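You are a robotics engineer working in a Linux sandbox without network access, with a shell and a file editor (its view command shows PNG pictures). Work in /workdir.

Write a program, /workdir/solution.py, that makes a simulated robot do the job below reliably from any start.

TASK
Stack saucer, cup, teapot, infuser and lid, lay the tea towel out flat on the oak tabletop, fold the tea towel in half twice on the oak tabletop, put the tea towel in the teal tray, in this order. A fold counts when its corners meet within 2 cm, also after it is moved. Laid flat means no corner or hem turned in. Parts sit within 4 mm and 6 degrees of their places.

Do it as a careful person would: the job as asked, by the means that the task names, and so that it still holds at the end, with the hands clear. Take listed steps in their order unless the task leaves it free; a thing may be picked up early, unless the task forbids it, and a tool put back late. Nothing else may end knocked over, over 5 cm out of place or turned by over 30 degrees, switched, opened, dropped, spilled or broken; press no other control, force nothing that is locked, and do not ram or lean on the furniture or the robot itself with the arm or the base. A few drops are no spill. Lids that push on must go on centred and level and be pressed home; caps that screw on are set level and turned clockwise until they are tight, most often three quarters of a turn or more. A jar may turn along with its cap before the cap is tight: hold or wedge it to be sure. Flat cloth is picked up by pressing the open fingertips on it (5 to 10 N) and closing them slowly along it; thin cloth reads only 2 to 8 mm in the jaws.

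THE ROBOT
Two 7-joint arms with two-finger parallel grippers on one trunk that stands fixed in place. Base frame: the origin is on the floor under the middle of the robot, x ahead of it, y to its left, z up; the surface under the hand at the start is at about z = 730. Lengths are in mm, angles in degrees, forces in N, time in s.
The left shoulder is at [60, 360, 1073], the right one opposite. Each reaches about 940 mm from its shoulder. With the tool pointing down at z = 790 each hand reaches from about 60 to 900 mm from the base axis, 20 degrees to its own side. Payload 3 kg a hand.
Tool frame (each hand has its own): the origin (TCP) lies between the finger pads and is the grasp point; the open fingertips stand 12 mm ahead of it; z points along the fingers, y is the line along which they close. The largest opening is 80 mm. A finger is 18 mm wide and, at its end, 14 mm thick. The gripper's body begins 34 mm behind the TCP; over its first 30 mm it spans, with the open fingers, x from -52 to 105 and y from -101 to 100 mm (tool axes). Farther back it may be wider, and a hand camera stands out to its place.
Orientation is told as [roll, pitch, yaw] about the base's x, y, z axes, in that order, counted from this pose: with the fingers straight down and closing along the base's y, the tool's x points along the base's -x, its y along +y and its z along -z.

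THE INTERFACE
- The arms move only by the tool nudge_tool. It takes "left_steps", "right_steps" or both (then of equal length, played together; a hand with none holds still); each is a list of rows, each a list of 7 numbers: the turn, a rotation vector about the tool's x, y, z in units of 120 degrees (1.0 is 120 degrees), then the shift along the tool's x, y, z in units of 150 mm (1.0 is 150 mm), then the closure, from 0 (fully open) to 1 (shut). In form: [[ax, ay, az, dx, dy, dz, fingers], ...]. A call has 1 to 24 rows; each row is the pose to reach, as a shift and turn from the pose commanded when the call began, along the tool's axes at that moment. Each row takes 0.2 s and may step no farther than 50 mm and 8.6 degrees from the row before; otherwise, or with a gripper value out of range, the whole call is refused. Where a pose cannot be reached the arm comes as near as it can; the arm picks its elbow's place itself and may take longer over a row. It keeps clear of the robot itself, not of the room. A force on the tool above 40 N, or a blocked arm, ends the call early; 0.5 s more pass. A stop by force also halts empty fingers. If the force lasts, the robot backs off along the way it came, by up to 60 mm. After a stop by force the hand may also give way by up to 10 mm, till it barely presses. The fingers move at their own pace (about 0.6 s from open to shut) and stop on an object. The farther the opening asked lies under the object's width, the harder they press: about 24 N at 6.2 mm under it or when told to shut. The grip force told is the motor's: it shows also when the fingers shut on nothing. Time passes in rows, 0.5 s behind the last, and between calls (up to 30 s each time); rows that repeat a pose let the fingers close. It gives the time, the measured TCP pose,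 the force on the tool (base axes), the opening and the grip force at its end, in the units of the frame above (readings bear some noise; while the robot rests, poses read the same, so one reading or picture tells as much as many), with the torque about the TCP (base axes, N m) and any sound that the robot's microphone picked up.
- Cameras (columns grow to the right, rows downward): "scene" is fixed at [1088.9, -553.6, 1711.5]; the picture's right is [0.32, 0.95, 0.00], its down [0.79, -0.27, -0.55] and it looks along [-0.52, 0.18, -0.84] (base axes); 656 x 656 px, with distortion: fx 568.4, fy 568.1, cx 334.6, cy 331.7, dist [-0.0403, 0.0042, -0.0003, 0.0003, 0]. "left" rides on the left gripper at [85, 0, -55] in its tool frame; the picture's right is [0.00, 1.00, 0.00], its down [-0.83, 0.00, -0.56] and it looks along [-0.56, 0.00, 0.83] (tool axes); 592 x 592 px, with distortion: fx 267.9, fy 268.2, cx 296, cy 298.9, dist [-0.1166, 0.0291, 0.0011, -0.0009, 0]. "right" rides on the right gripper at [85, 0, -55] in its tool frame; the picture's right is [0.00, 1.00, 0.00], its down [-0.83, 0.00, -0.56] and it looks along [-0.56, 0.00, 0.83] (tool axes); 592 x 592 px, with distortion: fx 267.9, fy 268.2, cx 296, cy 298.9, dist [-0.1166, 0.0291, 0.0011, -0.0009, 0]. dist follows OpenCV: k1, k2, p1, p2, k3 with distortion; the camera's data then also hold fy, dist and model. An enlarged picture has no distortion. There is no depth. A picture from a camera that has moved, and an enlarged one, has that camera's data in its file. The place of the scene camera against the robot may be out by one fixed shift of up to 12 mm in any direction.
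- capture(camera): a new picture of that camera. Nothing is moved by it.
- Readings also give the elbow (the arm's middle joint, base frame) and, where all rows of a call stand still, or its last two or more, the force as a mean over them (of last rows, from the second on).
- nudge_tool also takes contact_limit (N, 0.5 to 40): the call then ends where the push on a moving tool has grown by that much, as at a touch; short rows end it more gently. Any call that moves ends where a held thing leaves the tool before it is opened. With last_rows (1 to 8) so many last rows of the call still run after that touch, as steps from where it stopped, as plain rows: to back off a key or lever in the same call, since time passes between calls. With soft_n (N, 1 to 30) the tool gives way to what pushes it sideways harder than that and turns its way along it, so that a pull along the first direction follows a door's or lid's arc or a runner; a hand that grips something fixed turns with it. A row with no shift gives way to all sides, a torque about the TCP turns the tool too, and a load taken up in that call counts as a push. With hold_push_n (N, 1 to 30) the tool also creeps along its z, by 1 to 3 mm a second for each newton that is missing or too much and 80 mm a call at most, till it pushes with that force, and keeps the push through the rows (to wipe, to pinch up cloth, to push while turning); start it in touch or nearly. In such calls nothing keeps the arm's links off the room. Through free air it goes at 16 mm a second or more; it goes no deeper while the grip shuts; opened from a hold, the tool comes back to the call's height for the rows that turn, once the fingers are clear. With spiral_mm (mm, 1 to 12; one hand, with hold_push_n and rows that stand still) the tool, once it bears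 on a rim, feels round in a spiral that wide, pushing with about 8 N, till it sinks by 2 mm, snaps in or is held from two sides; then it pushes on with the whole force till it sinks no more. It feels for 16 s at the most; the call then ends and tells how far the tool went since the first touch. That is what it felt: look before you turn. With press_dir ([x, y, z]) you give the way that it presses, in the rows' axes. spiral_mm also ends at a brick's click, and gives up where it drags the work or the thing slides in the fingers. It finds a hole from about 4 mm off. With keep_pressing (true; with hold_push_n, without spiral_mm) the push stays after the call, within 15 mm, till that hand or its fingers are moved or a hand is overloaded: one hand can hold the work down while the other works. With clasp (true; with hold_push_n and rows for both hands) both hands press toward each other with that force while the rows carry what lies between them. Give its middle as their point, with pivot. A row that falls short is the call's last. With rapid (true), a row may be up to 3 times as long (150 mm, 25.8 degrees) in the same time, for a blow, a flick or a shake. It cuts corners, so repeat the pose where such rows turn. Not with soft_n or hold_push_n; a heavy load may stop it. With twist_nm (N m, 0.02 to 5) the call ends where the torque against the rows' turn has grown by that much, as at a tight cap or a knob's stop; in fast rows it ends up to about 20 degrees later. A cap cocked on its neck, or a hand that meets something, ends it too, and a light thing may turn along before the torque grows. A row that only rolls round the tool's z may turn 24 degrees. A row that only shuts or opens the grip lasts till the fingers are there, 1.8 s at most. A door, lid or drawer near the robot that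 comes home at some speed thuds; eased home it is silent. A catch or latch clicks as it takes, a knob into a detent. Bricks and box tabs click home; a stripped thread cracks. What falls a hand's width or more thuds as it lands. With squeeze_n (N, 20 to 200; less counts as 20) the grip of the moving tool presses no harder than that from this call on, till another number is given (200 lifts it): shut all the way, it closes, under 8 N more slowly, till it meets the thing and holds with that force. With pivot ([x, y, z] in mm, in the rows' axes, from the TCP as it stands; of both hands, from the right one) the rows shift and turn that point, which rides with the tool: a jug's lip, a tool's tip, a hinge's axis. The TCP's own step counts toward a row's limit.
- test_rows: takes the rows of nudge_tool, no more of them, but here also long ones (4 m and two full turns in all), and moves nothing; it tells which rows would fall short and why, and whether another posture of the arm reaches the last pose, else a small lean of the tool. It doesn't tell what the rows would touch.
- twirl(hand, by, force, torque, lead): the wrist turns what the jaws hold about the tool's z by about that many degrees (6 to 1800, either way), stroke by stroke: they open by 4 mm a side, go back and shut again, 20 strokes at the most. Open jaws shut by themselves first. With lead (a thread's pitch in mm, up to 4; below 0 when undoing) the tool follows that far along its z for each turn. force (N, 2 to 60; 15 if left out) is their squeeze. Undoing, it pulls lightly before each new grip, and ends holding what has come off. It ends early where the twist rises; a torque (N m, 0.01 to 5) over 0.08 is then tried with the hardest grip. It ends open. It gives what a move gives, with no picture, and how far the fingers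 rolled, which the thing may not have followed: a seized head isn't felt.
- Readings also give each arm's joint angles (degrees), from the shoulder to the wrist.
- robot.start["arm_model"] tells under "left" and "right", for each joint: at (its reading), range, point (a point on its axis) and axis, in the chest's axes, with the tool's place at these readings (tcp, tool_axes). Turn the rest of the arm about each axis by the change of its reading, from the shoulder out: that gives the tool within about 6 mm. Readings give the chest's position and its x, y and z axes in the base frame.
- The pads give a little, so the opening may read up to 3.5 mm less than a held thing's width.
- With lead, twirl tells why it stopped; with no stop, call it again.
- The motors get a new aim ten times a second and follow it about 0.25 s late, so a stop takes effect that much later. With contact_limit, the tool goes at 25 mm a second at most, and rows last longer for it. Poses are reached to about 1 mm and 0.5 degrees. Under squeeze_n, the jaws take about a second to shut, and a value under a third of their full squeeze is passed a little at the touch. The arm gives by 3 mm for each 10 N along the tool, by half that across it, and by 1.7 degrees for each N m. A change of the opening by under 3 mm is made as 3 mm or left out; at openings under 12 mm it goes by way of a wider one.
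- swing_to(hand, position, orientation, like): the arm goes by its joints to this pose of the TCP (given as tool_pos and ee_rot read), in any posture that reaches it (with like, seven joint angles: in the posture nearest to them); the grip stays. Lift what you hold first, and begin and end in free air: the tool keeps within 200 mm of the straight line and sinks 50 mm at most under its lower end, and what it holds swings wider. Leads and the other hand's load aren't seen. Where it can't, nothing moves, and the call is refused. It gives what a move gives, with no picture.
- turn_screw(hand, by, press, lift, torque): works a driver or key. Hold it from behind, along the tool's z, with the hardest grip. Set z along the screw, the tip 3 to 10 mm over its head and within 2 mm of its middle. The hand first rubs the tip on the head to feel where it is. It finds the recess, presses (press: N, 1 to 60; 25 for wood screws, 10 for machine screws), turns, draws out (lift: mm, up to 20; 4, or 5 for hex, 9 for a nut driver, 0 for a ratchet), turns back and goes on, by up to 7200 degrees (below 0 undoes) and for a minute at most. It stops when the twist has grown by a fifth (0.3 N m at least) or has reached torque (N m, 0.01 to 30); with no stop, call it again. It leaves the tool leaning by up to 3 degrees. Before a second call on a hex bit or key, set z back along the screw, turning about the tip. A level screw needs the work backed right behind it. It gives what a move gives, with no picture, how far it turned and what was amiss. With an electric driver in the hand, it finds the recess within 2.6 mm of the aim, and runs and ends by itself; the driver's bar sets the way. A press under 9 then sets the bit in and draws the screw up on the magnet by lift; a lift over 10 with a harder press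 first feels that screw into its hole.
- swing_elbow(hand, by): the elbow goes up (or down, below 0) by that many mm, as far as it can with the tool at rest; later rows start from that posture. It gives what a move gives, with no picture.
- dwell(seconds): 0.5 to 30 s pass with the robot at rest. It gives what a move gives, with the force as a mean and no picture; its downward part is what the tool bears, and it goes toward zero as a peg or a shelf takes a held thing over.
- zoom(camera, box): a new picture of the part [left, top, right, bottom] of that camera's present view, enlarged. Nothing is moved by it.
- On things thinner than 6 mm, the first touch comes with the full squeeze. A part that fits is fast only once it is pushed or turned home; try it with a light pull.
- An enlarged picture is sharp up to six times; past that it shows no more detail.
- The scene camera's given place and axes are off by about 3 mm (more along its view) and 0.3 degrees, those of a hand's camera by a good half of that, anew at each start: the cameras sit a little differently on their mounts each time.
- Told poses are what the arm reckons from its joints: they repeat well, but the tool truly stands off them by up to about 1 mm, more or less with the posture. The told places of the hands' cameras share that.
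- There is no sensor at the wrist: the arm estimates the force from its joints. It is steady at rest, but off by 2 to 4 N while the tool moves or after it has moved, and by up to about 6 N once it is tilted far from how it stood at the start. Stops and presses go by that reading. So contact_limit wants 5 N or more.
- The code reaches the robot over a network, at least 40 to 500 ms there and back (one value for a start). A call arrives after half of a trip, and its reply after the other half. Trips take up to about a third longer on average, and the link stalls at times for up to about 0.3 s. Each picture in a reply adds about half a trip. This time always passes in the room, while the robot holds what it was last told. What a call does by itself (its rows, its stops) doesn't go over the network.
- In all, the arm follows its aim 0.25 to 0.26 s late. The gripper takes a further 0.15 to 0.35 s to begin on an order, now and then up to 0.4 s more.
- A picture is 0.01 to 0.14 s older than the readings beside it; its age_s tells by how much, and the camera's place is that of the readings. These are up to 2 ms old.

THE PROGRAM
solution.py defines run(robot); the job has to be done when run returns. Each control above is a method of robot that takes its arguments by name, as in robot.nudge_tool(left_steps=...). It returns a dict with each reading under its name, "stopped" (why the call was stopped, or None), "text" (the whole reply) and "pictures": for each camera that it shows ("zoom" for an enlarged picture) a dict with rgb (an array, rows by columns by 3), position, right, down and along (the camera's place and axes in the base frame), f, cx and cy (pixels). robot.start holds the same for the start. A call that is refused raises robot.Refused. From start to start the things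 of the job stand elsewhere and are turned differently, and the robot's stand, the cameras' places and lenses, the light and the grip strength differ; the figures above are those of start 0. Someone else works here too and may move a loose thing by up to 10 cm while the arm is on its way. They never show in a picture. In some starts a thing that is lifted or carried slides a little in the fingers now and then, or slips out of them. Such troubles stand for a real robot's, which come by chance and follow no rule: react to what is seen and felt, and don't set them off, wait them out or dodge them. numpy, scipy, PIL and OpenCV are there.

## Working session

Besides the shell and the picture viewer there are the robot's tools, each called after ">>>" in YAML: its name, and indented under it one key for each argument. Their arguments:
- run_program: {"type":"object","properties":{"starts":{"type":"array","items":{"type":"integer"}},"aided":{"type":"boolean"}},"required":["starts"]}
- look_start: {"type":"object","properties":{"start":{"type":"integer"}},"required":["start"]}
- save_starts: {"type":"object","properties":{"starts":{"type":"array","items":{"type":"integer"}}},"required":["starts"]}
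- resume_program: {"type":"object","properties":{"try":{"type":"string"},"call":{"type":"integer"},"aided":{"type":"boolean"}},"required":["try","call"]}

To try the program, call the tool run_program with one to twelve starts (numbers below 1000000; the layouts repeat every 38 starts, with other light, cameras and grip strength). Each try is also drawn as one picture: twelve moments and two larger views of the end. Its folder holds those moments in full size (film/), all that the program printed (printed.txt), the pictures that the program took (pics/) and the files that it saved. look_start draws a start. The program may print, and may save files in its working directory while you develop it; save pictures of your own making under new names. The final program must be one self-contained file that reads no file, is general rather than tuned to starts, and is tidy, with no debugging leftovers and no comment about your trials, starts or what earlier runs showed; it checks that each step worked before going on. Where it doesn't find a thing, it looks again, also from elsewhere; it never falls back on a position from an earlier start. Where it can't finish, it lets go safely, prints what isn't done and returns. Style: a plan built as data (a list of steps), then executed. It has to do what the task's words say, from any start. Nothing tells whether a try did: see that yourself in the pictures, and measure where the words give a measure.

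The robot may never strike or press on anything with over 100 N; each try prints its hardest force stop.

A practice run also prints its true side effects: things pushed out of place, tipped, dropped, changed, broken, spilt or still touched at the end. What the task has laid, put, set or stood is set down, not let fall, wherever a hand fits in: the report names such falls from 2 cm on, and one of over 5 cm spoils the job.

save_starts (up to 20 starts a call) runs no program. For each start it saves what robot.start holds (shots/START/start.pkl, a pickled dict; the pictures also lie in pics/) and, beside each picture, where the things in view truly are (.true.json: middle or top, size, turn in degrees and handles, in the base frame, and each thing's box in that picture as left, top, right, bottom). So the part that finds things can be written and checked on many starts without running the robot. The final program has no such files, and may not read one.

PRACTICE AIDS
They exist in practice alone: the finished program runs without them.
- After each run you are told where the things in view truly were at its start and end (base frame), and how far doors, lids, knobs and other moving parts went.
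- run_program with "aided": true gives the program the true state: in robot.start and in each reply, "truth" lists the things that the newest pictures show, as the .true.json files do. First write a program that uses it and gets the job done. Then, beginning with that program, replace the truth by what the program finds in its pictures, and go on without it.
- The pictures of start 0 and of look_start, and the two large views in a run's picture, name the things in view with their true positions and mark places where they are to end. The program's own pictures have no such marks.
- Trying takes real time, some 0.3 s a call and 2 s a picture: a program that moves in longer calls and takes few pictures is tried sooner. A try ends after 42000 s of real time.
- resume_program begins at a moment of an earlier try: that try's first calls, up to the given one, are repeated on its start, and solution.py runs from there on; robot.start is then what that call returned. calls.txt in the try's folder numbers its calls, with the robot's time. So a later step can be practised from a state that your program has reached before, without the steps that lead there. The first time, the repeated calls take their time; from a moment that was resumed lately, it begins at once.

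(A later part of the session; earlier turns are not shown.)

```bash
cd /workdir; python /tmp/mine.py 069 072 2>&1 | head -50; cat dev/poses.py; grep -n "ONE_LAYER\|TWO_LAYERS" dev/b078/cloth.py; sed -n 128,145p dev/b078/fold.py; cat /tmp/mine1.py
```

```text
069_start571 du  -2  -1 dv  -3   0 span 274 271 in 18 bias  0 z 5 3 g 16 16 slip   1   0 [6.2, 3.0] END 18 
069_start571 du  -1 -15 dv   0  -9 span 265 273 in 19 bias  3 z 13 1 g 17 30 slip   0   5    the towel's middle line was
069_start573 du -11  -6 dv   0  -2 span 272 276 in 18 bias -1 z 8 1 g 17 15 slip  -1   0 [4.6, 4.1] END 20 
069_start573 du   0  -5 dv   1  -7 span 267 275 in 17 bias  2 z 5 4 g 12 20 slip  -2  -2 [3.0, 3.5] END 22 
069_start573 du   0  -6 dv   8  -2 span 266 276 in 18 bias -3 z 9 2 g  8 15 slip   0  11    the way of the left and the
069_start577 du   0  -5 dv   2   2 span 275 274 in 18 bias  0 z 12 1 g 18 20 slip   0   0 [3.4, 4.6] END 28 
069_start577 du  -4  -5 dv  -1  -3 span 274 276 in 18 bias -1 z 8 1 g 17 13 slip   0   0 [4.6, 5.3] END 17 
069_start577 du  -3  -4 dv   4   5 span 275 274 in 18 bias -2 z 9 5 g 14 23 slip   0   2 [3.8, 4.6] END 17 
069_start578 du  -3  -1 dv   9   0 span 270 278 in 11 bias -1 z 2 2 g -2  2 slip   0   0    the towel's middle line was
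069_start579 du  -7  -4 dv   4   3 span 274 276 in 17 bias -1 z 1 3 g 15 21 slip   0   2 [3.8, 3.4] END 17 
069_start579 du  -5  -6 dv  -2  -7 span 271 276 in 22 bias  3 z 2 2 g 13 18 slip   6  13    the towel's middle line was
069_start579 du  -8   0 dv   3  -2 span 268 275 in 21 bias  0 z 1 5 g  9 20 slip  -2  -1 [6.1, 3.8] END 23  the towel's edges do not me
069_start582 du  -3  -6 dv   6  -9 span 259 276 in 16 bias  1 z 7 1 g 20 12 slip   1  -4 [11.3, 13.3] END 191  the towel's edges do not me
069_start582 du  -9  -5 dv  -2  -3 span 273 275 in 18 bias  2 z 5 8 g 15 19 slip   0   0 [3.9, 4.3] END 21 
069_start596 du  -2  -5 dv  -7  -6 span 266 264 in 18 bias  2 z 2 2 g 13 20 slip   0  -2 [5.5, 3.1] END 29 
069_start596 du  -4 -10 dv   4   1 span 273 277 in 20 bias -2 z 5 1 g 31 14 slip  -6   0 [3.5, 3.1] END 20 
072_start608 du   3  -2 dv  -1  -3 span 274 276 in 21 bias  1 z 2 2 g 18 16 slip   0   0 [3.7, 3.2] END 13 
072_start608 du  -5  -2 dv  -5  -5 span 268 269 in 26 bias  1 z 2 1 g 15 18 slip   1   0 [3.2, 3.7] END 15 
072_start608 du   0   4 dv   7   8 span 271 270 in 23 bias -5 z 1 3 g 21 24 slip   0   0 [7.8, 3.4]   the towel slipped out of th
072_start609 du  -4  -6 dv   2   1 span 274 275 in 23 bias -1 z 2 3 g 17 19 slip   0   0 [4.1, 4.6] END 13 
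072_start609 du  -5  -1 dv   4  -4 span 265 274 in 26 bias  1 z 1 5 g 15 15 slip  -2  -1 [3.4, 4.1] END 12 
072_start609 du  -1  -3 dv   4  -4 span 267 276 in 26 bias  0 z 2 2 g 12 14 slip   4   6    the towel's middle line was
072_start610 du -18  -3 dv -11  -6 span 269 264 in 26 bias  0 z 3 3 g 13 13 slip   8   5    the towel's middle line was
072_start610 du  -6   0 dv   8  -7 span 258 275 in 27 bias -1 z 5 3 g  7  9 slip   0  -2    the towel's middle line was
072_start610 du  -6  -6 dv  -7  -6 span 276 275 in 26 bias  1 z 8 2 g 23 19 slip   5   4 [3.8, 3.1] END 22 
072_start611 du  -1  -1 dv   1   0 span 273 276 in 25 bias -1 z 2 3 g 17 19 slip   0   1 [6.5, 6.7] END 15 
072_start611 du  -7  -5 dv   7   6 span 274 275 in 25 bias -4 z 1 2 g 16 23 slip   0   5 [3.8, 3.1] END 20 
072_start613 du  -1  -2 dv   0  -1 span 272 274 in 23 bias  1 z 4 12     the hands do not get to the
072_start613 du  -7   0 dv  -5 -12 span 269 276 in 22 bias  5 z 2 15 g 16 24 slip   0   3    the way of the left hand wa
072_start615 du  -5  -1 dv  -1  -4 span 272 276 in 25 bias  0 z 5 2 g 18 21 slip   0  -4 [3.4, 3.4] END 23 
072_start615 du  -1  -3 dv  14   2 span 264 276 in 24 bias -4 z 12 3 g 23 11 slip   2  -3 [3.8, 12.0] END 114  the towel's edges do not me
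072_start617 du   0  -3 dv   6   3 span 271 274 in 23 bias -4 z 15 5 g 22 19 slip   3   2 [3.4, 3.8] END 30 
072_start617 du  -6   0 dv  12   7 span 269 274 in 25 bias -7 z 13 6 g 28 24 slip   5   5 [3.6, 3.1] END 41 
072_start617 du  -3  -1 dv  11  10 span 274 275 in 26 bias -6 z 13 5 g 31 23 slip  11   8 [3.4, 3.1] END 43 
072_start620 du  -4  -2 dv   2   0 span 270 273 in 26 bias -2 z 6 2 g 16 19 slip  -2   2    the towel's middle line was
072_start620 du  -4  -2 dv   7  10 span 278 275 in 24 bias -5 z 4 2 g 24 22 slip   3   7 [3.8, 3.0] END 19  the towel's edges do not me
072_start623 du  -4  -3 dv   4  -1 span 268 274 in 25 bias  0 z 3 2 g 14 14 slip   0   6    the towel's middle line was
072_start623 du  -4   0 dv   6  -5 span 262 273 in 26 bias -3 z 1 3 g  7 16 slip   1   3    the towel's middle line was
072_start623 du   0  -3 dv   6   0 span 269 274 in 28 bias -2 z 2 5 g 33 16 slip  12   0 [3.3, 4.4] END 31 
072_start634 du   0  -2 dv  -4  -8 span 274 278 in 23 bias  3 z 3 2 g 20 16 slip   1   0 [3.4, 3.3] END 15 
072_start634 du -23  -4 dv  19  -4 span 238 262 in 28 bias -7 z 1 2 g 27 23 slip  13   8 [7.8, 3.6] END 54  the towel's edges do not me
072_start634 du   7  -2 dv   6  -6 span 262 276 in 20 bias  0 z 14 2 g 17 13 slip  -1  -2 [5.0, 4.3] END 18 
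072_start640 du  -7  -5 dv   2   4 span 274 272 in 24 bias -3 z 1 3 g 19 16 slip   0   3 [4.5, 3.4] END 18 
072_start640 du  -1  -5 dv  -5  -9 span 272 276 in 22 bias  3 z 9 2 g 17 18 slip   1  -2 [3.8, 3.4] END 16 
072_start640 du  -7   0 dv   2  -5 span 267 276 in 25 bias  3 z 1 3 g 19 29 slip   0  -2 [5.2, 4.3] END 18 
POSES = {0: ([561.0, -400.0], 0.0, [493.0, -701.0], -2.0), 1: ([711.0, -50.0], 0.0, [643.0, -353.0], -1.0), 2: ([644.0, 78.0], 45.0, [783.0, -198.0], 47.0), 3: ([611.0, -50.0], 0.0, [537.0, -345.0], -3.0), 4: ([611.0, -400.0], 0.0, [490.0, -695.0], -5.0), 5: ([611.0, -400.0], 0.0, [543.0, -700.0], 1.0), 6: ([611.0, -50.0], 0.0, [524.0, -345.0], 5.0), 7: ([661.0, 0.0], 0.0, [622.0, -304.0], -3.0), 8: ([561.0, -400.0], 0.0, [475.0, -712.0], 0.0), 9: ([680.0, 43.0], 45.0, [825.0, -234.0], 46.0), 10: ([644.0, 149.0], 45.0, [824.0, -87.0], 46.0), 11: ([711.0, -50.0], 0.0, [607.0, -350.0], 1.0), 12: ([680.0, 114.0], 45.0, [817.0, -166.0], 43.0), 13: ([680.0, 43.0], 45.0, [823.0, -226.0], 47.0), 14: ([680.0, 43.0], 45.0, [812.0, -248.0], 42.0), 15: ([611.0, -50.0], 0.0, [533.0, -353.0], -3.0), 16: ([611.0, -50.0], 0.0, [519.0, -351.0], 0.0), 17: ([661.0, 0.0], 0.0, [623.0, -301.0], -2.0), 18: ([680.0, 43.0], 45.0, [851.0, -217.0], 45.0), 19: ([611.0, -50.0], 0.0, [524.0, -347.0], -5.0), 20: ([680.0, 114.0], 45.0, [836.0, -144.0], 42.0), 21: ([611.0, -50.0], 0.0, [521.0, -358.0], -2.0), 22: ([680.0, 43.0], 45.0, [845.0, -197.0], 46.0), 23: ([680.0, 43.0], 45.0, [839.0, -238.0], 45.0), 24: ([680.0, 43.0], 45.0, [853.0, -209.0], 47.0), 25: ([611.0, -50.0], 0.0, [498.0, -354.0], -1.0), 26: ([511.0, -50.0], 0.0, [436.0, -351.0], 0.0), 27: ([511.0, -50.0], 0.0, [438.0, -351.0], 1.0), 28: ([661.0, 0.0], 0.0, [580.0, -306.0], -3.0), 29: ([644.0, 78.0], 45.0, [803.0, -178.0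], 40.0), 30: ([680.0, 43.0], 45.0, [847.0, -207.0], 40.0), 31: ([680.0, 43.0], 45.0, [829.0, -221.0], 45.0), 32: ([511.0, -350.0], 0.0, [416.0, -652.0], 4.0), 33: ([661.0, 0.0], 0.0, [557.0, -295.0], -6.0), 34: ([644.0, 78.0], 45.0, [787.0, -205.0], 49.0), 35: ([611.0, -50.0], 0.0, [560.0, -340.0], -3.0), 36: ([680.0, 43.0], 45.0, [845.0, -198.0], 46.0), 37: ([680.0, 43.0], 45.0, [828.0, -227.0], 40.0)}

def setup(job):
    c, a, b, ba = POSES[START % 38]; job.table = tb = Frame((*c, 0), a)
    job.tray = Frame((*b, 0), ba) if b else Frame(tb.at(-80, -300), a)
    job.tea_tray = Frame(tb.at(-71, 278), tb.angle); z = 4.
    for p in PARTS: job.placings[p] = Placing(tb.at(-176, 230, z), UP, tb.angle); z += p.seat
    job.placings[SAUCER] = Placing(tb.at(-176, 230, 4.), UP); job.towel = tb.at(-80, -20)
def true_outline(job):
    C = np.array(truth(job.rig, 'tea towel')['own_corners'], float); o = Outline.__new__(Outline)
    if np.cross(C[1] - C[0], C[2] - C[1])[2] < 0: C = C[::-1]
    o.rim = np.vstack([np.linspace(C[i], C[(i + 1) % 4], int(norm(C[i] - C[(i + 1) % 4]) / 2), endpoint=False) for i in range(4)]); o.middle = C.mean(0)
    return o
def miss(job, what, angle=None):
    C = np.array(truth(job.rig, 'tea towel')['own_corners'], float)
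    if START >= 0 and 'scene' in job.rig.robot.start['pictures'] and 'Mock' not in str(type(job.rig.robot)):
        x, y = np.clip(View(job.rig.robot.start['pictures']['scene']).project(np.array(truth(job.rig, 'tea towel')['centre'], float)), 85, 570)
        job.rig.call('zoom', camera='scene', box=[int(x - 80), int(y - 80), int(x + 80), int(y + 80)])
    if angle is None: angle = job.table.angle if job.crease is None else job.crease
    L = Frame(C.mean(0), angle).local(C); f = lambda v: str(np.round(v).astype(int).tolist()).replace(' ', '')
    D = [norm(C[i] - C[j]) for i, j in ((0, 3), (1, 2), (0, 1), (3, 2), (0, 2), (1, 3))]
    log('   > MISS', what, f(L), 'f1', f(D[:2]), 'max', int(max(D)), 'top', int(truth(job.rig, 'tea towel').get('top_z', 0) - 730), 'w', [job.rig.width(h) for h in HANDS if job.holds(h)], 't', job.rig.reading['time_s'])
210:ONE_LAYER = Grip(9.0, 50.0, 18.0, 3.1, (3.1,))
211:TWO_LAYERS = Grip(9.0, 54.0, 20.0, 3.5, (5.3, 2.3), 3.3)


def lay_fold(job, lay, tilt, way):
    """Lifts the pinched line and pulls it taut, till both halves hang together, and lays them down.

    The half that comes to lie below takes the longer way round the bend at the table. Tools that are tilted toward
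    the trailing cloth add a bend the other way, which evens that out.
    """
    line = job.rig.aim["right"][0] - job.rig.aim["left"][0]
    lift = {hand: (p + unit(line) * side * way.pull / 2, yaw)
            for side, (hand, (p, yaw)) in zip((-1, 1), raised(job, HANDS, way.path[0][1] + 5.0).items())}
    *stages, tipping = lay.stages(norm(line) + way.pull, way.path)
    convey(job, [lift] + stages, 28.0, tilt * lay.side); miss(job, 'down', lay.onward())
    note('tilt', tilt, [np.degrees(np.arcsin(-axes[:, 2] @ bearing(lay.onward()))) for _, axes in poses_of(stages[2], tilt * lay.side).values()])
    release(job, HANDS, 24.0, [tipping])


def fold(job, angle, way, outlook):
import glob,re,sys,numpy as np,ast
rows=[]
for f in sorted(sum([glob.glob('/workdir/runs/%s_*/log.txt'%r) for r in sys.argv[1:]],[])):
    L=open(f).read().split('\n'); cur=None; cyc=0
    for l in L:
        if '> STEP' in l: cur={} if re.search(r'in half \d',l) else None; cyc+=cur is not None
        if cur is None: continue
        m=re.search(r'TRUE(\[\[.*?\]\])',l)
        if m:
            C=np.array(ast.literal_eval(m.group(1)),float)
            if '> ends' in l:
                E=np.array([ast.literal_eval(x) for x in re.findall(r'\[[-\d., ]+\]',l.split('TRUE')[0])])
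                # material coordinates: a runs from hem 01 to hem 32, b from side 03 to side 12
                a=(C[3]+C[2]-C[0]-C[1])[:2]; b=(C[1]+C[2]-C[0]-C[3])[:2]; a/=np.linalg.norm(a); b/=np.linalg.norm(b)
                E=E[np.argsort(E[:,:2]@b)]
                off=[(E[0,:2]-(C[0]+C[3])[:2]/2)@a,(E[1,:2]-(C[1]+C[2])[:2]/2)@a]
                cur.update(shear=a@b*392,off=off,C=C,a=a,len=[np.linalg.norm(C[0]-C[3]),np.linalg.norm(C[1]-C[2]),np.linalg.norm(C[0]-C[1]),np.linalg.norm(C[2]-C[3])])
            if ('> pinch' in l or '> pleat' in l) and 'C' in cur:
                D=(C-cur['C'])[:,:2]@cur['a']; cur['g']=[D[0],-D[3],D[1],-D[2]]
            if '> fold' in l and 'g' in cur:
                b=(C[1]+C[2]-C[0]-C[3])[:2]; b/=np.linalg.norm(b); u=np.array([-b[1],b[0]])
                mid=np.array(ast.literal_eval(re.findall(r'\[[-\d., ]+\]',l)[1]))[:2]; u*=np.sign(u@(C[:,:2].mean(0)-mid))
                du=[(C[0]-C[3])[:2]@u,(C[1]-C[2])[:2]@u]; dv=[(C[0]-C[3])[:2]@b,(C[1]-C[2])[:2]@b]; top=1 if C[:2,2].sum()>C[2:,2].sum() else -1
                print(f.split('/')[3][:12].replace('_start','/'),cyc,'len',*['%d'%x for x in cur['len']],'z',*['%2d'%x for x in cur['C'][:,2]],'| sh %3d off %2d %2d'%(cur['shear'],*cur['off']),'g',*['%2d'%x for x in cur['g']],'| top %2d du %3d %3d dv %3d %3d'%(top,*du,*dv))
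                rows.append((cur['shear'],cur['off'][0]-cur['off'][1],np.mean(dv),du[0]-du[1],cyc))
R=np.array(rows); R=R[np.abs(R[:,2])<16]; print(np.round(np.corrcoef(R[:,:4].T),2)); print(np.polyfit(R[:,0],R[:,2],1), np.std(R[:,2]), np.std(R[:,2]-np.polyval(np.polyfit(R[:,0],R[:,2],1),R[:,0])))
R=np.array(rows); R=R[(np.abs(R[:,2])<15)&(np.abs(R[:,3])<12)]; A=np.c_[R[:,0],R[:,1],np.ones(len(R))]
for name,y in (('dv',R[:,2]),('dudiff',R[:,3])):
    c=np.linalg.lstsq(A,y,rcond=None)[0]; res=y-A@c; print('FIT',name,len(R),np.round(c,2),'+-',np.round(np.sqrt(np.diag(np.linalg.inv(A.T@A)))*res.std(),2),'res',round(res.std(),2))
```

```bash
cd /workdir; cat /tmp/mine2.py; python /tmp/mine2.py 069 072 2>&1 | cut -c1-250 | head -30; grep -h "> lowest\|> stretch\|> crown" runs/072_*/log.txt | cut -c1-120 | awk '/lowest/{l=$NF} /stretch/{s=$3} /crown/{print l, s, $3, $4}' | sort -n | tr '\n' ';'
```

```text
import glob,re,sys,numpy as np,ast
for f in sorted(sum([glob.glob('/workdir/runs/%s_*/log.txt'%r) for r in sys.argv[1:]],[])):
    L=open(f).read().split('\n'); s=f.split('/')[3][:12].replace('_start','/'); span=0
    for l in L:
        m=re.search(r'> stretch ([\d.]+)',l)
        if m: span=float(m.group(1))
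        m=re.search(r'> (crown|longedge|edge) l:c(\d)@(\d+) r:c(\d)@(\d+)',l)
        if m:
            a,b=int(m.group(2)),int(m.group(4)); k={'crown':'D','longedge':'L','edge':'e'}[m.group(1)]
            s+=' %s%s'%(k,('+' if a%2==0 else '-')+'%d'%(span+int(m.group(3))+int(m.group(5))) if k=='D' and (a-b)%2==0 else '?' if k=='D' else '')
        m=re.search(r'> flat .*TRUE(\[\[.*?\]\]) ([\d.]+)',l)
        if m and float(m.group(2))>0.93:
            C=np.array(ast.literal_eval(m.group(1)),float); a=(C[3]+C[2]-C[0]-C[1])[:2]; b=(C[1]+C[2]-C[0]-C[3])[:2]
            s+=' [%d]'%(a@b/np.linalg.norm(a)/np.linalg.norm(b)*392)
    print(s)
069/570 D-476 e [36] D+477 e e [34] D+523 e e [16] D+510 e [12] D+523 e e [47] D+508 e [35]
069/571 D-508 e [-7] D-519 e [-4]
069/572 D-512 e e e D-523 e [2] e [1] e [2] D+513 e [8] e [7] D+498 e e [4] D-488 e e e
069/573 D-511 e D-516 D-517 e [-4] D+519 e e [10] D+513 e [12]
069/574 D-493 e [39] D-489 e [36] D+517 e [26] D-490 e e e D-511 e [-4] D-471 e e e D-529
069/575 D-504 e e e D-518 e [5] D+520 e e [46] D+505 e [39] D+517 e [52] D-502 e [4]
069/577 D-514 D-517 e [-6] D-500 e [-8] e [-2] e [1] D-510 e [-11]
069/578 D-515 e e e D-521 e D+488 e D+503 D+518 e e [16] D-524 e [10] D+506 D+515 D+511 e [77]
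069/579 D-497 e [-3] D+543 e e [7] D+520 e [10] e [5] D+520 e [10] D+527 e
069/582 D-513 e e e D-522 D-440 e [-2] D-508 D-516 e [-7] D-473 D-511
069/596 D-512 e e e D-535 D-533 D-519 e [-9] e [-8] D-512 D-521 D-522 e [-11]
069/602 D-512 e e e D-501 D-497 D-507 D-532 D-514
072/608 D-499 e [16] D-498 L e [1] D+505 e e [13] D+516 e [14] D+509 L
072/609 D-522 e [-6] D-523 L e [0] D-525 e [-6] D-486 L e e
072/610 D-520 L e [11] D-510 e [-1] D+522 e [9]
072/611 D-518 e [0] D+503 e [7]
072/612 D-493 D-524 e [0] D+477 e [23] e [24] D+490 e [27] D+488 e [28] D+532 e [32] e [19] D+475 e [31] D+523 e [30]
072/613 D-497 L D-507 D-518 L e [0] D+517 e [7]
072/615 D-510 e [-11] D-515 L e e e D-513 D-516 e e [-7] D-542 L
072/617 D-523 e [16] e [7] D+521 e [9] D+523 e [14]
072/620 D-510 L e [2] D+512 e [8] D+502 L D-524 D-515 e D-504 L e
072/623 D-504 e [-5] D-509 e [-3] D-505 e [-7] D-519
072/634 D-518 L e [7] D-504 e [-4] D+523 e [8] D+534 L e D-508 e [14] e [7]
072/640 D-512 L e [0] D-523 e [-8] D+522 e [5] D-516 e [-13]
404.87 454.91 l:c1@23 r:c3@20;408.18 464.21 l:c1@62 r:c3@16;410.72 404.90 l:c2@26 r:c0@73;411.81 433.00 l:c1@18 r:c3@42;418.68 469.42 l:c3@25 r:c1@29;419.16 481.40 l:c1@18 r:c3@25;419.36 434.72 l:c0@27 r:c2@27;419.71 447.56 l:c3@25 r:c1@32;420.80 478.10 l:c1@23 r:c3@22;421.72 478.34 l:c2@22 r:c0@23;423.44 481.01 l:c3@22 r:c1@20;424.55 464.37 l:c3@25 r:c1@19;427.67 468.21 l:c2@31 r:c0@23;428.96 477.49 l:c0@23 r:c2@32;429.18 442.38 l:c0@26 r:c2@22;431.02 478.90 l:c2@32 r:c0@24;432.01 463.42 l:c3@21 r:c1@31;433.54 463.50 l:c1@23 r:c3@21;434.43 465.94 l:c3@25 r:c1@20;434.71 479.61 l:c2@24 r:c0@20;434.81 465.91 l:c3@26 r:c1@21;435.55 478.85 l:c3@23 r:c1@19;435.74 482.59 l:c0@21 r:c2@19;436.53 442.30 l:c1@26 r:c3@30;438.82 464.16 l:c2@22 r:c0@23;439.01 479.50 l:c3@18 r:c1@19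;439.09 451.68 l:c1@20 r:c3@28;441.94 481.20 l:c3@8 r:c1@21;442.07 469.14 l:c0@24 r:c2@30;443.00 467.27 l:c2@16 r:c0@22;443.91 480.01 l:c1@21 r:c3@23;444.27 441.11 l:c3@21 r:c1@24;444.57 461.42 l:c1@19 r:c3@24;445.17 480.73 l:c3@18 r:c1@21;445.51 477.26 l:c3@16 r:c1@17;445.75 477.70 l:c1@16 r:c3@25;446.24 424.85 l:c0@23 r:c2@30;446.40 427.60 l:c0@21 r:c2@27;446.80 468.05 l:c1@34 r:c3@16;447.77 483.92 l:c1@13 r:c3@17;448.21 474.61 l:c3@23 r:c1@21;448.77 477.07 l:c2@21 r:c0@19;448.90 479.31 l:c2@20 r:c0@22;451.02 477.00 l:c1@24 r:c3@21;457.68 472.09 l:c2@22 r:c0@22;461.00 464.68 l:c0@23 r:c2@15;464.07 480.03 l:c1@20 r:c3@16;464.89 477.51 l:c1@4 r:c3@23;467.68 481.50 l:c1@19 r:c3@25;468.59 480.56 l:c2@16 r:c0@16;469.73 477.51 l:c1@16 r:c3@22;470.23 479.07 l:c3@9 r:c1@21;473.61 479.52 l:c1@4 r:c3@22;
```

```bash
cd /workdir; cat /tmp/pk.py; echo ------; cat /tmp/pk2.py; cat dev/ld.py; grep -h "> pinch" runs/072_start6{09,10,20,23}/log.txt | grep -v "pinch 0.00\|pinch 3.10" | cut -c1-50 | tr '\n' ';'
```

```text
exec(open('/workdir/dev/ld.py').read())
import re
def packets(pats):
    for f in sorted(sum((glob.glob('/workdir/runs/%s/log.txt'%p) for p in pats),[])):
        L=open(f).read().split('\n'); caps=[]; last=None; prev_tray=False
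        for l in L:
            m=re.match(r'#(\d+) capture (left|right)',l)
            if m: caps.append(int(m[1]))
            if re.search(r'> (towel|TRUE.*) outline',l): last=caps[-2:]
            m=re.search(r'> (fold|tray) .*?\[(1[2-6]\d\.\d), ([12]\d\d\.\d)\] \[',l)
            if m and last and (m[1]=="tray" or not prev_tray): yield f.split('/')[3],last,m[1]
            if m: prev_tray=m[1]=='tray'
            if '> STEP' in l or '> ends' in l or l.startswith('#1 '): prev_tray=False
def analyse(run,ns):
    views,ds=zip(*[shot(run,n) for n in ns]); T=ds[-1]['truth']; t=T['tea towel']; C=np.array(t['own_corners'],float)
    tab=T['oak tabletop']; table=Frame(tab.get('top',tab.get('centre')),tab['yaw']+90)
    o=Outline(views,table); frame,size=min((o.box(table.angle+a) for a in (0.,90.)),key=lambda x:x[1][0])
    m=frame.local(C.mean(0)); su,sv=np.sign(m[:2]); return views,o,frame,size,C,su,sv
if __name__=='__main__':
    out=[]
    for run,ns,kind in packets(sys.argv[1:]):
        if kind=='tray': continue
        try: views,o,frame,size,C,su,sv=analyse(run,ns)
        except Exception as e: print(run,e); continue
        R=frame.local(o.rim)[:,:2]*(su,sv); Lc=frame.local(C)[:,:2]*(su,sv)
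        def ext(axis,lo,hi):
            b=(R[:,1-axis]>lo)&(R[:,1-axis]<hi); return np.ptp(R[b,axis]) if b.sum()>4 else 0
        h=size/2; corners,deep=o.dents(frame,size)
        ends=R[R[:,0]>0]; open_end=ends[:,0].max()
        out.append((max(norm(a-b) for a in C for b in C),'%s sp%2d (%2d,%2d) | size %d %d Whem %d Wmid %d Wcr %d Lopen %d Lfold %d corners %d deep %d area %.2f'%(run[:3]+run[-4:],max(norm(a-b) for a in C for b in C),*np.ptp(Lc,axis=0),*size,ext(0,h[1]-35,h[1]+30),ext(0,-20,20),ext(0,-h[1]-30,35-h[1]),ext(1,h[0]-35,h[0]+30),ext(1,-h[0]-30,35-h[0]),corners.max(),deep,o.area/(139*200))))
    for _,s in sorted(out): print(s)
------
exec(open('/tmp/pk.py').read().split("if __name__")[0])
seen=set()
for run,ns,kind in packets(sys.argv[1:]):
    try: views,o,frame,size,C,su,sv=analyse(run,ns)
    except Exception as e: continue
    Lc=frame.local(C)*(su,sv,1); b=int(np.argmin(Lc[:,2]+0.02*Lc[:,0])); seq=[b^1,(b^1)^3,b^3,b]
    out=Lc[seq,0]-(-size[0]/2); lat=Lc[seq,1]-size[1]/2; sp=max(norm(a-b) for a in C for b in C)
    key=(run,kind,int(sp/3))
    if sp>31 or key in seen: continue
    seen.add(key)
    print('%s %s sp%2d OA IA IB OB'%(run[:3]+run[-4:],kind,sp),np.round(out).astype(int),'lat',np.round(lat).astype(int),'z',Lc[seq,2].astype(int))
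import sys, pickle, glob, json, os
_src=''.join(open('/workdir/dev/%s.py'%m).read() for m in ('core','sight','tea','job','stack','cloth','towel') if os.path.exists('/workdir/dev/%s.py'%m))
def note(*a): pass
exec(compile(_src,'lib','exec'))
def load(f):
    d=pickle.load(open(f,'rb')); pic=dict(d['pic'], rgb=cv2.imread(f[:-3]+'png')[...,::-1].copy())
    v=View(pic, d['reading'].get(d['camera']+'_width'))
    if d.get('cast') is not None: v.tones-=d['cast']
    return v, d
def shot(run, n): return load(glob.glob('/workdir/runs/%s/shots/%03d.pkl'%(run,n))[0])
def sample(view, P):
    v,seen=view.sample(view.rgb,P); return (v*np.where(seen,1,0.4)[...,None]).astype(np.uint8)
def start(n):
    s=pickle.load(open('/workdir/shots/%d/start.pkl'%n,'rb')); T={}
    for c in ('scene','left','right'):
        d=json.load(open('/workdir/shots/%d/pics/000_%s.true.json'%(n,c)))
        for t in (d if isinstance(d,list) else d['things']): T[t['name']]=t
    return s,T
def save(im,name='a'): cv2.imwrite('/workdir/view/%s.png'%name,np.ascontiguousarray(im)[...,::-1])
def tile(ims,cols):
    ims=list(ims); ims+=[np.zeros_like(ims[0])]*(-len(ims)%cols)
    return np.vstack([np.hstack(ims[i:i+cols]) for i in range(0,len(ims),cols)])
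def r1(v): return np.round(np.asarray(v, float), 1).tolist()
def overlay(v,part,pl,size=300):
    c=v.project(pl.at(part.height*0.6)); half=v.focal[0]/norm(pl.at(part.height*0.6)-v.origin)*(part.radius*1.25+12); k=size/2/half
    im=cv2.warpAffine(v.rgb,np.array([[k,0,size/2-k*c[0]],[0,k,size/2-k*c[1]]]),(size,size),flags=cv2.INTER_CUBIC)
    S=spokes(pl.axis,48)
    for r,h,w,wt,lo,hi in part.rims:
        P=pl.at(h)+S*r; s=v.origin-P; e=np.degrees(np.arctan2(s@pl.axis,(s*S).sum(-1)))
        for p in (v.project(P)[(e>lo)&(e<hi)]-c)*k+size/2: cv2.circle(im,(int(p[0]*8),int(p[1]*8)),6,(255,0,0),-1,cv2.LINE_AA,3)
    return im
NAMES=dict(saucer='blue-rimmed saucer',cup='wide teacup',teapot='little teapot',infuser='tea infuser',lid='teapot lid')
def true_placing(T,part):
    t=T[NAMES[part.name]]; c=np.array(t['centre'],float)
    if part is CUP: c-=14*bearing(t['yaw'])
    return Placing(c-UP*part.height/2,UP,t['yaw'])
   > pinch 3.30 ((3.40 1.00) (3.40 0.70)) TRUE[[-2;   > pinch 1.50 ((4.10 31.00) (4.60 31.40)) TRUE[[;   > pinch 5.30 ((5.50 17.80)) TRUE[[-161,-31,1],[;   > pinch 3.30 ((3.50 0.40) (3.80 0.80)) TRUE[[98;   > pinch 1.50 ((2.20 30.70) (2.50 21.00)) TRUE[[;   > pinch 1.50 ((2.40 31.00) (2.50 29.00)) TRUE[[;   > pinch 1.50 ((3.40 30.90) (4.10 30.80)) TRUE[[;   > pinch 5.30 ((4.50 0.00)) TRUE[[-155,-18,3],[-;   > pinch 2.00 ((2.10 30.90)) TRUE[[-154,-18,3],[;   > pinch 5.30 ((4.80 0.10)) TRUE[[-151,-25,3],[-;   > pinch 2.00 ((2.10 31.30)) TRUE[[-151,-25,3],[;   > pinch 3.30 ((3.40 0.70) (3.40 0.40)) TRUE[[-2;   > pinch 1.50 ((2.10 28.50) (2.40 27.90)) TRUE[[;   > pinch 1.50 ((3.60 29.10) (2.20 28.80)) TRUE[[;   > pinch 1.50 ((2.20 30.10) (2.40 24.80)) TRUE[[;   > pinch 3.30 ((3.10 2.20) (3.50 0.40)) TRUE[[-2;   > pinch 1.50 ((2.10 24.90) (2.40 24.60)) TRUE[[;   >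 pinch 1.50 ((5.20 3.60) (2.40 18.80)) TRUE[[-;   > pinch 1.50 ((4.20 25.30) (2.40 24.80)) TRUE[[;   > pinch 3.30 ((3.50 0.60) (3.50 1.30)) TRUE[[-2;   > pinch 1.50 ((2.40 19.30) (2.40 18.70)) TRUE[[;   > pinch 1.50 ((2.10 25.30) (2.40 16.00)) TRUE[[;   > pinch 1.50 ((2.40 14.90) (2.40 24.70)) TRUE[[;   > pinch 3.30 ((3.50 0.30) (3.50 0.30)) TRUE[[-2;   > pinch 1.50 ((3.80 25.60) (3.10 22.20)) TRUE[[;   > pinch 5.30 ((5.20 0.00)) TRUE[[-215,-18,8],[-;   > pinch 2.00 ((2.10 0.10)) TRUE[[-215,-20,8],[-;   > pinch 5.30 ((4.90 0.00)) TRUE[[-215,-21,7],[-;   > pinch 2.00 ((2.10 0.00)) TRUE[[-215,-21,7],[-;   > pinch 5.30 ((4.90 0.10)) TRUE[[-213,-33,7],[-;   > pinch 2.00 ((2.10 0.00)) TRUE[[-213,-33,7],[-;   > pinch 3.30 ((3.20 1.50) (3.20 0.70)) TRUE[[-2;   > pinch 1.50 ((2.50 31.10) (2.20 35.10)) TRUE[[;   > pinch 1.50 ((7.20 8.80) (2.50 37.60)) TRUE[[-;   > pinch 1.50 ((2.50 31.50) (4.50 37.00)) TRUE[[;   > pinch 3.30 ((3.80 0.60) (3.20 0.70)) TRUE[[10;   > pinch 1.50 ((3.80 37.20) (3.00 35.90)) TRUE[[;   > pinch 3.30 ((3.70 0.60) (3.30 0.90)) TRUE[[-2;   > pinch 1.50 ((2.20 42.50) (3.30 41.30)) TRUE[[;   > pinch 1.50 ((2.20 41.60) (3.70 41.80)) TRUE[[;   > pinch 1.50 ((2.20 42.20) (3.30 41.80)) TRUE[[;   > pinch 3.30 ((3.00 2.40) (3.30 1.70)) TRUE[[10;   > pinch 1.50 ((2.20 41.90) (6.30 6.40)) TRUE[[1;   > pinch 1.50 ((2.20 22.00) (3.30 39.40)) TRUE[[;   > pinch 1.50 ((2.20 33.70) (3.30 38.10)) TRUE[[;   > pinch 3.30 ((3.30 1.90) (3.30 0.60)) TRUE[[-2;   > pinch 1.50 ((3.70 41.80) (2.20 42.10)) TRUE[[;   > pinch 1.50 ((3.30 41.60) (4.40 41.50)) TRUE[[;   > pinch 5.30 ((5.20 0.10)) TRUE[[-173,-38,1],[-;   > pinch 2.00 ((1.90 42.10)) TRUE[[-173,-38,1],[;   > pinch 5.30 ((4.80 0.00)) TRUE[[-172,-44,1],[-;   > pinch 2.00 ((1.90 41.90)) TRUE[[-172,-44,1],[;   > pinch 5.30 ((4.40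 0.00)) TRUE[[-171,-51,1],[-;   > pinch 2.00 ((1.90 41.90)) TRUE[[-171,-51,1],[;
```

```bash
cd /workdir; ls runs | sed -n '/^07[3-9]/,$p' | tr '\n' ' '; for r in runs/07[3-9]_* runs/08* runs/09*; do echo "$r: $(grep -h 'MISS fold\|MISS tray\|MISS pinched\|VARIANT\|PARAM' $r/log.txt | sed -E 's/.*MISS (\w+) .*f1 (\S+) max ([0-9]+) top ([0-9]+) w (.*) t .*/\1 \2 \3 \5/' | tr '\n' ';' | cut -c1-260)"; done
```

```text
073_start620 074_start620 075_start620 076_start620 077_start620 078_start620 079_start620 080_start620 081_start620 082_start620 083_start620 084_start620 085_start620 086_start649 086_start652 086_start653 086_start655 086_start658 086_start661 086_start662 086_start665 086_start667 086_start670 086_start674 086_start681 087_start620 088_start652 089_start652 090_start652 091_start652 092_start620 093_start652 094_start652 095_start652 096_start652 097_start652 098_start652 099_start652 100_start652 101_start652 102_start652 103_start652 104_start652 105_start652 106_start652 107_start652 108_start652 109_start652 110_start652 111_start652 112_start652 runs/073_start620:    > VARIANT False 60.00 9.00;fold [8,15] 14 [];
runs/074_start620:    > VARIANT True 50.00 9.00;fold [16,13] 17 [];
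runs/075_start620:    > VARIANT False 90.00 9.00;fold [8,17] 16 [];
runs/076_start620: 
runs/077_start620: 
runs/078_start620:    > VARIANT 70.00 Grip(push=9.0, gap=54.0, narrow=20.0, rise=3.5, shut=(5.3, 2.3), least=3.3, most=inf);
runs/079_start620: pinched [4,16] 239 [2.5, 6.5];fold [16,24] 24 [];
runs/080_start620: 
runs/081_start620: pinched [4,10] 214 [6.2, 5.0];fold [29,28] 51 [];
runs/082_start620:    > VARIANT 64.00 press Grip(push=9.0, gap=76.0, narrow=18.0, rise=2.6, shut=(0.0,), least=0.6, most=inf) 24.00;pinched [6,16] 225 [3.8, 2.5];fold [26,25] 40 [];
runs/083_start620:    > VARIANT 100.00 air Grip(push=9.0, gap=76.0, narrow=18.0, rise=2.6, shut=(0.0,), least=0.6, most=inf) 34.00;pinched [5,6] 239 [6.2];
runs/084_start620:    > VARIANT 14.00 Grip(push=9.0, gap=45.0, narrow=16.0, rise=2.6, shut=(0.0,), least=0.6, most=inf);fold [133,122] 184 [];
runs/085_start620: 
runs/086_start649:    > VARIANT B;pinched [324,324] 425 [2.7, 2.7];fold [2,5] 278 [];pinched [38,14] 212 [4.6, 3.0];fold [47,13] 52 [];pinched [329,325] 432 [2.7, 3.4];fold [19,13] 288 [];
runs/086_start652:    > VARIANT A;pinched [326,327] 427 [2.6, 2.6];fold [4,2] 278 [];pinched [7,13] 234 [3.5, 4.2];fold [10,22] 24 [];pinched [327,326] 428 [2.6, 2.6];fold [3,6] 278 [];pinched [18,31] 232 [3.3, 3.1];fold [153,124] 162 [];
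runs/086_start653:    > VARIANT B;pinched [322,332] 430 [2.6, 2.6];fold [29,48] 301 [];pinched [324,323] 428 [2.6, 2.7];fold [10,11] 283 [];pinched [3,15] 213 [10.5, 4.6];fold [25,31] 36 [];
runs/086_start655:    > VARIANT B;pinched [313,319] 420 [2.7, 2.7];fold [4,4] 277 [];pinched [32,7] 234 [12.5, 8.0];fold [199,105] 198 [];pinched [328,331] 432 [2.3, 3.0];fold [35,49] 307 [];pinched [328,326] 431 [3.0, 3.0];fold [9,12] 281 [];
runs/086_start658:    > VARIANT A;pinched [320,322] 423 [2.7, 2.7];fold [3,2] 276 [];pinched [4,37] 231 [5.9, 7.0];fold [10,38] 45 [];
runs/086_start661:    > VARIANT B;pinched [318,327] 428 [2.8, 2.5];fold [4,3] 279 [];pinched [25,15] 233 [9.9, 7.8];fold [22,26] 31 [];pinched [318,327] 427 [2.8, 3.0];fold [23,5] 281 [];
runs/086_start662:    > VARIANT A;pinched [322,331] 430 [2.9, 2.7];fold [10,11] 283 [];
runs/086_start665:    > VARIANT B;pinched [322,326] 426 [2.5, 2.5];fold [2,2] 278 [];pinched [12,9] 197 [7.2, 8.1];fold [22,11] 21 [];pinched [326,318] 425 [2.4, 2.5];fold [4,2] 276 [];pinched [12,2] 235 [4.8, 3.8];fold [25,9] 40 [];
runs/086_start667:    > VARIANT B;pinched [322,323] 422 [3.8, 2.6];fold [5,3] 277 [];pinched [27,33] 233 [3.8, 12.0];fold [34,27] 34 [];
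runs/086_start670:    > VARIANT A;pinched [321,327] 425 [2.7, 2.7];fold [3,2] 276 [];pinched [14,11] 201 [6.2, 3.9];fold [22,27] 27 [];
runs/086_start674:    > VARIANT A;pinched [323,329] 431 [3.1, 2.7];fold [4,6] 279 [];pinched [330,322] 426 [2.7, 2.7];fold [5,8] 276 [];pinched [333,323] 431 [2.7, 2.7];fold [8,7] 281 [];pinched [330,322] 430 [3.1, 2.7];fold [7,8] 280 [];
runs/086_start681:    > VARIANT B;pinched [326,329] 429 [2.5, 3.2];fold [5,3] 278 [];pinched [322,328] 426 [2.5, 3.2];fold [7,5] 278 [];
runs/087_start620: fold [19,33] 146 [];
runs/088_start652: fold1 [3,5] 276 [];fold [142,85] 149 [];
runs/089_start652: fold [141,88] 186 [];
runs/090_start652: 
runs/091_start652: pinched [2,3] 203 [6.8, 4.6];fold [5,13] 12 [];
runs/092_start620: 
runs/093_start652: 
runs/094_start652: 
runs/095_start652: 
runs/096_start652: pinched [348,352] 448 [2.4, 2.2];fold [3,3] 277 [];pinched [20,12] 260 [2.4, 4.2];fold [110,147] 148 [];
runs/097_start652: 
runs/098_start652: 
runs/099_start652: 
```

```bash
cd /workdir; ls runs/072_start608 runs/069_start571 | head -30; grep -n "ONE_LAYER =\|TWO_LAYERS =" dev/b069/*.py dev/b064/*.py runs/072_start608/*.py runs/069_start571/*.py 2>/dev/null; for f in runs/069_*/log.txt runs/072_*/log.txt; do awk -v n=$(echo $f | cut -c6-17) '/> STEP/{if(s!="")print n, s; s=""; on=($0~/half again/)} on&&/> pinch /{s=s" "$4" "$6} on&&/MISS fold/{for(i=1;i<=NF;i++)if($i=="max")s=s" END"$(i+1)} END{if(s!="")print n, s}' $f; done | tr -d '(' | cut -c1-100
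```

```text
runs/069_start571:
calls.txt
film
film.png
log.txt
pics
printed.txt
shots
solution.py

runs/072_start608:
calls.txt
film
film.png
log.txt
pics
printed.txt
shots
solution.py
dev/b069/cloth.py:202:ONE_LAYER = Grip(9.0, 50.0, 18.0, 3.5, (3.3,))
dev/b069/cloth.py:203:TWO_LAYERS = Grip(16.0, 54.0, 20.0, 2.0, (1.5,), 2.9)
dev/b064/cloth.py:212:ONE_LAYER = Grip(9.0, 50.0, 18.0, 3.5, 3.3)
dev/b064/cloth.py:213:TWO_LAYERS = Grip(16.0, 54.0, 20.0, 2.0, 1.5)
runs/072_start608/solution.py:1436:ONE_LAYER = Grip(9.0, 50.0, 18.0, 3.5, (3.3,))
runs/072_start608/solution.py:1437:TWO_LAYERS = Grip(16.0, 54.0, 20.0, 2.0, (1.5,), 2.9)
runs/069_start571/solution.py:1420:ONE_LAYER = Grip(9.0, 50.0, 18.0, 3.5, (3.3,))
runs/069_start571/solution.py:1421:TWO_LAYERS = Grip(16.0, 54.0, 20.0, 2.0, (1.5,), 2.9)
069_start571  7.30 2.10 4.70 2.40 6.20 3.00 END18
069_start571  7.00 2.30 5.10 2.10 4.50 2.50
069_start573  4.60 4.10 END20
069_start573  2.80 2.20 3.10 2.30 3.00 3.50 END22
069_start573  3.80 2.30 4.60 2.60
069_start577  3.40 4.60 END28
069_start577  4.60 5.30 END17
069_start577  3.80 4.60 END17
069_start578  2.80 2.40 2.20 0.00 1.60 0.00
069_start579  3.80 3.40 END17
069_start579  3.00 2.30 3.80 2.30 3.80 2.30
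069_start579  3.00 2.30 2.70 2.30 6.10 3.80 END23
069_start582  2.70 2.70 10.50 2.30 11.30 13.30 END191
069_start582  3.90 4.30 END21
069_start596  3.50 2.30 5.50 3.10 END29
069_start596  3.50 3.10 END20
072_start608  3.70 3.20 END13
072_start608  2.60 3.60 3.20 3.70 END15
072_start608  3.10 2.70 7.80 3.40
072_start609  4.10 4.60 END13
072_start609  2.20 2.50 2.40 2.50 3.40 4.10 END12
072_start609  2.10 2.40 3.60 2.20 2.20 2.40
072_start610  2.10 2.40 5.20 2.40 4.20 2.40
072_start610  2.40 2.40 2.10 2.40 2.40 2.40
072_start610  3.80 3.10 END22
072_start611  6.50 6.70 END15
072_start611  3.80 3.10 END20
072_start613  2.50 13.60
072_start615  3.40 3.40 END23
072_start615  3.70 2.20 3.40 1.90 3.80 12.00 END114
072_start617  3.40 3.80 END30
072_start617  3.60 3.10 END41
072_start617  3.40 3.10 END43
072_start620  2.50 2.20 7.20 2.50 2.50 4.50
072_start620  3.80 3.00 END19
072_start623  2.20 3.30 2.20 3.70 2.20 3.30
072_start623  2.20 6.30 2.20 3.30 2.20 3.30
072_start623  3.70 2.20 3.30 4.40 END31
072_start634  3.40 3.30 END15
072_start634  3.00 2.50 7.80 3.60 END54
072_start634  4.20 2.20 5.00 4.30 END18
072_start640  4.50 3.40 END18
072_start640  3.80 3.40 END16
072_start640  2.30 4.00 5.20 4.30 END18
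```

```bash
cd /workdir; timeout 550 python /tmp/pk.py '069_*' '072_*' '086_*' 2>&1 | cut -c1-130
```

```text
072t609 sp12 (12, 6) | size 143 198 Whem 144 Wmid 143 Wcr 147 Lopen 197 Lfold 203 corners 6 deep 4 area 1.02
072t609 sp13 (11, 8) | size 143 203 Whem 145 Wmid 144 Wcr 144 Lopen 205 Lfold 206 corners 5 deep 3 area 1.05
072t608 sp13 (13, 3) | size 143 201 Whem 142 Wmid 144 Wcr 144 Lopen 202 Lfold 205 corners 7 deep 5 area 1.03
072t609 sp15 (14, 7) | size 148 199 Whem 151 Wmid 148 Wcr 148 Lopen 197 Lfold 200 corners 7 deep 5 area 1.05
072t609 sp15 (14, 8) | size 151 199 Whem 154 Wmid 152 Wcr 148 Lopen 196 Lfold 201 corners 7 deep 5 area 1.07
072t611 sp15 (14, 3) | size 145 202 Whem 145 Wmid 145 Wcr 142 Lopen 204 Lfold 203 corners 6 deep 4 area 1.05
072t608 sp15 (14, 4) | size 142 200 Whem 141 Wmid 143 Wcr 143 Lopen 201 Lfold 203 corners 4 deep 3 area 1.02
072t634 sp15 (15, 3) | size 145 200 Whem 145 Wmid 147 Wcr 144 Lopen 200 Lfold 202 corners 6 deep 4 area 1.04
072t640 sp16 (15, 7) | size 145 203 Whem 147 Wmid 147 Wcr 145 Lopen 205 Lfold 204 corners 7 deep 4 area 1.06
069t577 sp17 (16, 7) | size 142 202 Whem 144 Wmid 142 Wcr 142 Lopen 202 Lfold 203 corners 6 deep 4 area 1.03
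069t579 sp17 (15, 8) | size 140 200 Whem 139 Wmid 142 Wcr 143 Lopen 202 Lfold 202 corners 5 deep 3 area 1.01
072t640 sp17 (14, 9) | size 148 200 Whem 154 Wmid 150 Wcr 146 Lopen 205 Lfold 198 corners 6 deep 4 area 1.07
069t577 sp17 (14, 4) | size 142 201 Whem 139 Wmid 142 Wcr 143 Lopen 200 Lfold 204 corners 8 deep 5 area 1.02
072t640 sp18 (15, 8) | size 147 201 Whem 154 Wmid 149 Wcr 146 Lopen 205 Lfold 199 corners 7 deep 4 area 1.07
069t571 sp18 (16, 7) | size 144 205 Whem 144 Wmid 146 Wcr 146 Lopen 208 Lfold 206 corners 8 deep 5 area 1.07
072t640 sp18 (16, 8) | size 146 203 Whem 150 Wmid 148 Wcr 145 Lopen 204 Lfold 203 corners 9 deep 6 area 1.07
072t634 sp18 (17, 5) | size 143 200 Whem 145 Wmid 145 Wcr 142 Lopen 200 Lfold 202 corners 6 deep 4 area 1.03
072t640 sp18 (14,11) | size 148 205 Whem 149 Wmid 149 Wcr 145 Lopen 206 Lfold 203 corners 10 deep 7 area 1.07
072t620 sp19 (14,13) | size 148 204 Whem 151 Wmid 149 Wcr 144 Lopen 208 Lfold 200 corners 12 deep 8 area 1.07
069t573 sp20 (16,10) | size 143 205 Whem 143 Wmid 145 Wcr 143 Lopen 208 Lfold 206 corners 7 deep 5 area 1.05
072t611 sp20 (18,10) | size 148 203 Whem 151 Wmid 150 Wcr 145 Lopen 205 Lfold 202 corners 10 deep 6 area 1.07
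069t596 sp20 (19, 5) | size 143 198 Whem 144 Wmid 144 Wcr 142 Lopen 202 Lfold 205 corners 4 deep 3 area 1.03
072t611 sp20 (18,10) | size 149 202 Whem 152 Wmid 150 Wcr 147 Lopen 202 Lfold 204 corners 10 deep 7 area 1.08
072t640 sp21 (16,12) | size 148 204 Whem 149 Wmid 149 Wcr 147 Lopen 205 Lfold 204 corners 8 deep 6 area 1.08
072t640 sp21 (17,11) | size 148 204 Whem 149 Wmid 150 Wcr 147 Lopen 205 Lfold 204 corners 9 deep 6 area 1.08
069t582 sp21 (20, 9) | size 143 202 Whem 144 Wmid 145 Wcr 145 Lopen 206 Lfold 203 corners 4 deep 2 area 1.05
086t665 sp21 (17,16) | size 145 201 Whem 145 Wmid 148 Wcr 143 Lopen 203 Lfold 202 corners 8 deep 6 area 1.04
069t573 sp22 (20, 6) | size 145 203 Whem 145 Wmid 147 Wcr 143 Lopen 205 Lfold 202 corners 6 deep 4 area 1.05
072t610 sp22 (20,12) | size 146 201 Whem 154 Wmid 149 Wcr 144 Lopen 207 Lfold 199 corners 9 deep 6 area 1.06
072t610 sp22 (19,11) | size 146 202 Whem 154 Wmid 150 Wcr 144 Lopen 207 Lfold 199 corners 9 deep 6 area 1.07
069t579 sp23 (17,21) | size 145 201 Whem 144 Wmid 148 Wcr 140 Lopen 213 Lfold 199 corners 15 deep 12 area 1.04
072t610 sp23 (19,12) | size 147 201 Whem 154 Wmid 150 Wcr 145 Lopen 207 Lfold 198 corners 9 deep 7 area 1.07
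072t615 sp23 (23, 7) | size 142 201 Whem 142 Wmid 144 Wcr 142 Lopen 202 Lfold 205 corners 5 deep 4 area 1.03
072t610 sp24 (20,12) | size 148 201 Whem 154 Wmid 150 Wcr 145 Lopen 206 Lfold 198 corners 9 deep 7 area 1.07
086t652 sp24 (19,17) | size 148 204 Whem 148 Wmid 152 Wcr 144 Lopen 210 Lfold 198 corners 10 deep 7 area 1.07
086t670 sp27 (22,17) | size 148 200 Whem 155 Wmid 151 Wcr 145 Lopen 200 Lfold 199 corners 10 deep 6 area 1.06
069t577 sp28 (27,12) | size 145 200 Whem 150 Wmid 147 Wcr 144 Lopen 202 Lfold 200 corners 7 deep 4 area 1.05
069t596 sp29 (27, 8) | size 143 203 Whem 145 Wmid 144 Wcr 143 Lopen 205 Lfold 205 corners 8 deep 6 area 1.04
072t617 sp29 (25,26) | size 145 204 Whem 148 Wmid 146 Wcr 145 Lopen 210 Lfold 200 corners 10 deep 7 area 1.06
072t617 sp30 (25,21) | size 145 204 Whem 145 Wmid 147 Wcr 144 Lopen 206 Lfold 202 corners 8 deep 5 area 1.06
072t617 sp30 (26,26) | size 146 204 Whem 148 Wmid 147 Wcr 145 Lopen 209 Lfold 201 corners 11 deep 8 area 1.06
072t623 sp31 (25,17) | size 145 206 Whem 145 Wmid 147 Wcr 144 Lopen 211 Lfold 204 corners 11 deep 8 area 1.06
086t661 sp31 (27,13) | size 152 200 Whem 159 Wmid 154 Wcr 145 Lopen 202 Lfold 199 corners 12 deep 8 area 1.08
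072t623 sp33 (28,17) | size 145 204 Whem 147 Wmid 142 Wcr 145 Lopen 211 Lfold 200 corners 9 deep 6 area 1.05
072t623 sp33 (29,17) | size 146 203 Whem 148 Wmid 145 Wcr 145 Lopen 211 Lfold 199 corners 9 deep 6 area 1.06
072t623 sp33 (29,17) | size 146 204 Whem 148 Wmid 145 Wcr 145 Lopen 211 Lfold 200 corners 9 deep 7 area 1.06
086t667 sp34 (19,31) | size 147 209 Whem 148 Wmid 148 Wcr 143 Lopen 213 Lfold 206 corners 17 deep 16 area 1.08
086t653 sp36 (25,26) | size 150 206 Whem 154 Wmid 151 Wcr 130 Lopen 207 Lfold 201 corners 18 deep 16 area 1.06
086t665 sp40 (40, 7) | size 155 198 Whem 163 Wmid 157 Wcr 149 Lopen 203 Lfold 195 corners 8 deep 5 area 1.10
072t617 sp41 (37,17) | size 144 206 Whem 150 Wmid 146 Wcr 145 Lopen 204 Lfold 204 corners 9 deep 6 area 1.07
072t617 sp42 (38,18) | size 148 203 Whem 155 Wmid 145 Wcr 145 Lopen 203 Lfold 199 corners 12 deep 9 area 1.06
072t617 sp42 (38,19) | size 147 203 Whem 153 Wmid 145 Wcr 145 Lopen 199 Lfold 201 corners 12 deep 8 area 1.06
072t617 sp43 (39,17) | size 148 203 Whem 154 Wmid 147 Wcr 145 Lopen 201 Lfold 199 corners 11 deep 8 area 1.07
072t617 sp43 (39,18) | size 146 205 Whem 152 Wmid 148 Wcr 146 Lopen 203 Lfold 204 corners 7 deep 5 area 1.08
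086t658 sp45 (29,35) | size 147 208 Whem 146 Wmid 150 Wcr 140 Lopen 225 Lfold 196 corners 22 deep 18 area 1.05
086t649 sp52 (29,43) | size 156 209 Whem 142 Wmid 159 Wcr 148 Lopen 215 Lfold 206 corners 24 deep 20 area 1.14
072t634 sp54 (42,34) | size 156 201 Whem 161 Wmid 158 Wcr 149 Lopen 203 Lfold 199 corners 20 deep 17 area 1.10
072t615 sp114 (88,93) | size 154 204 Whem 144 Wmid 187 Wcr 151 Lopen 190 Lfold 205 corners 30 deep 32 area 1.14
```

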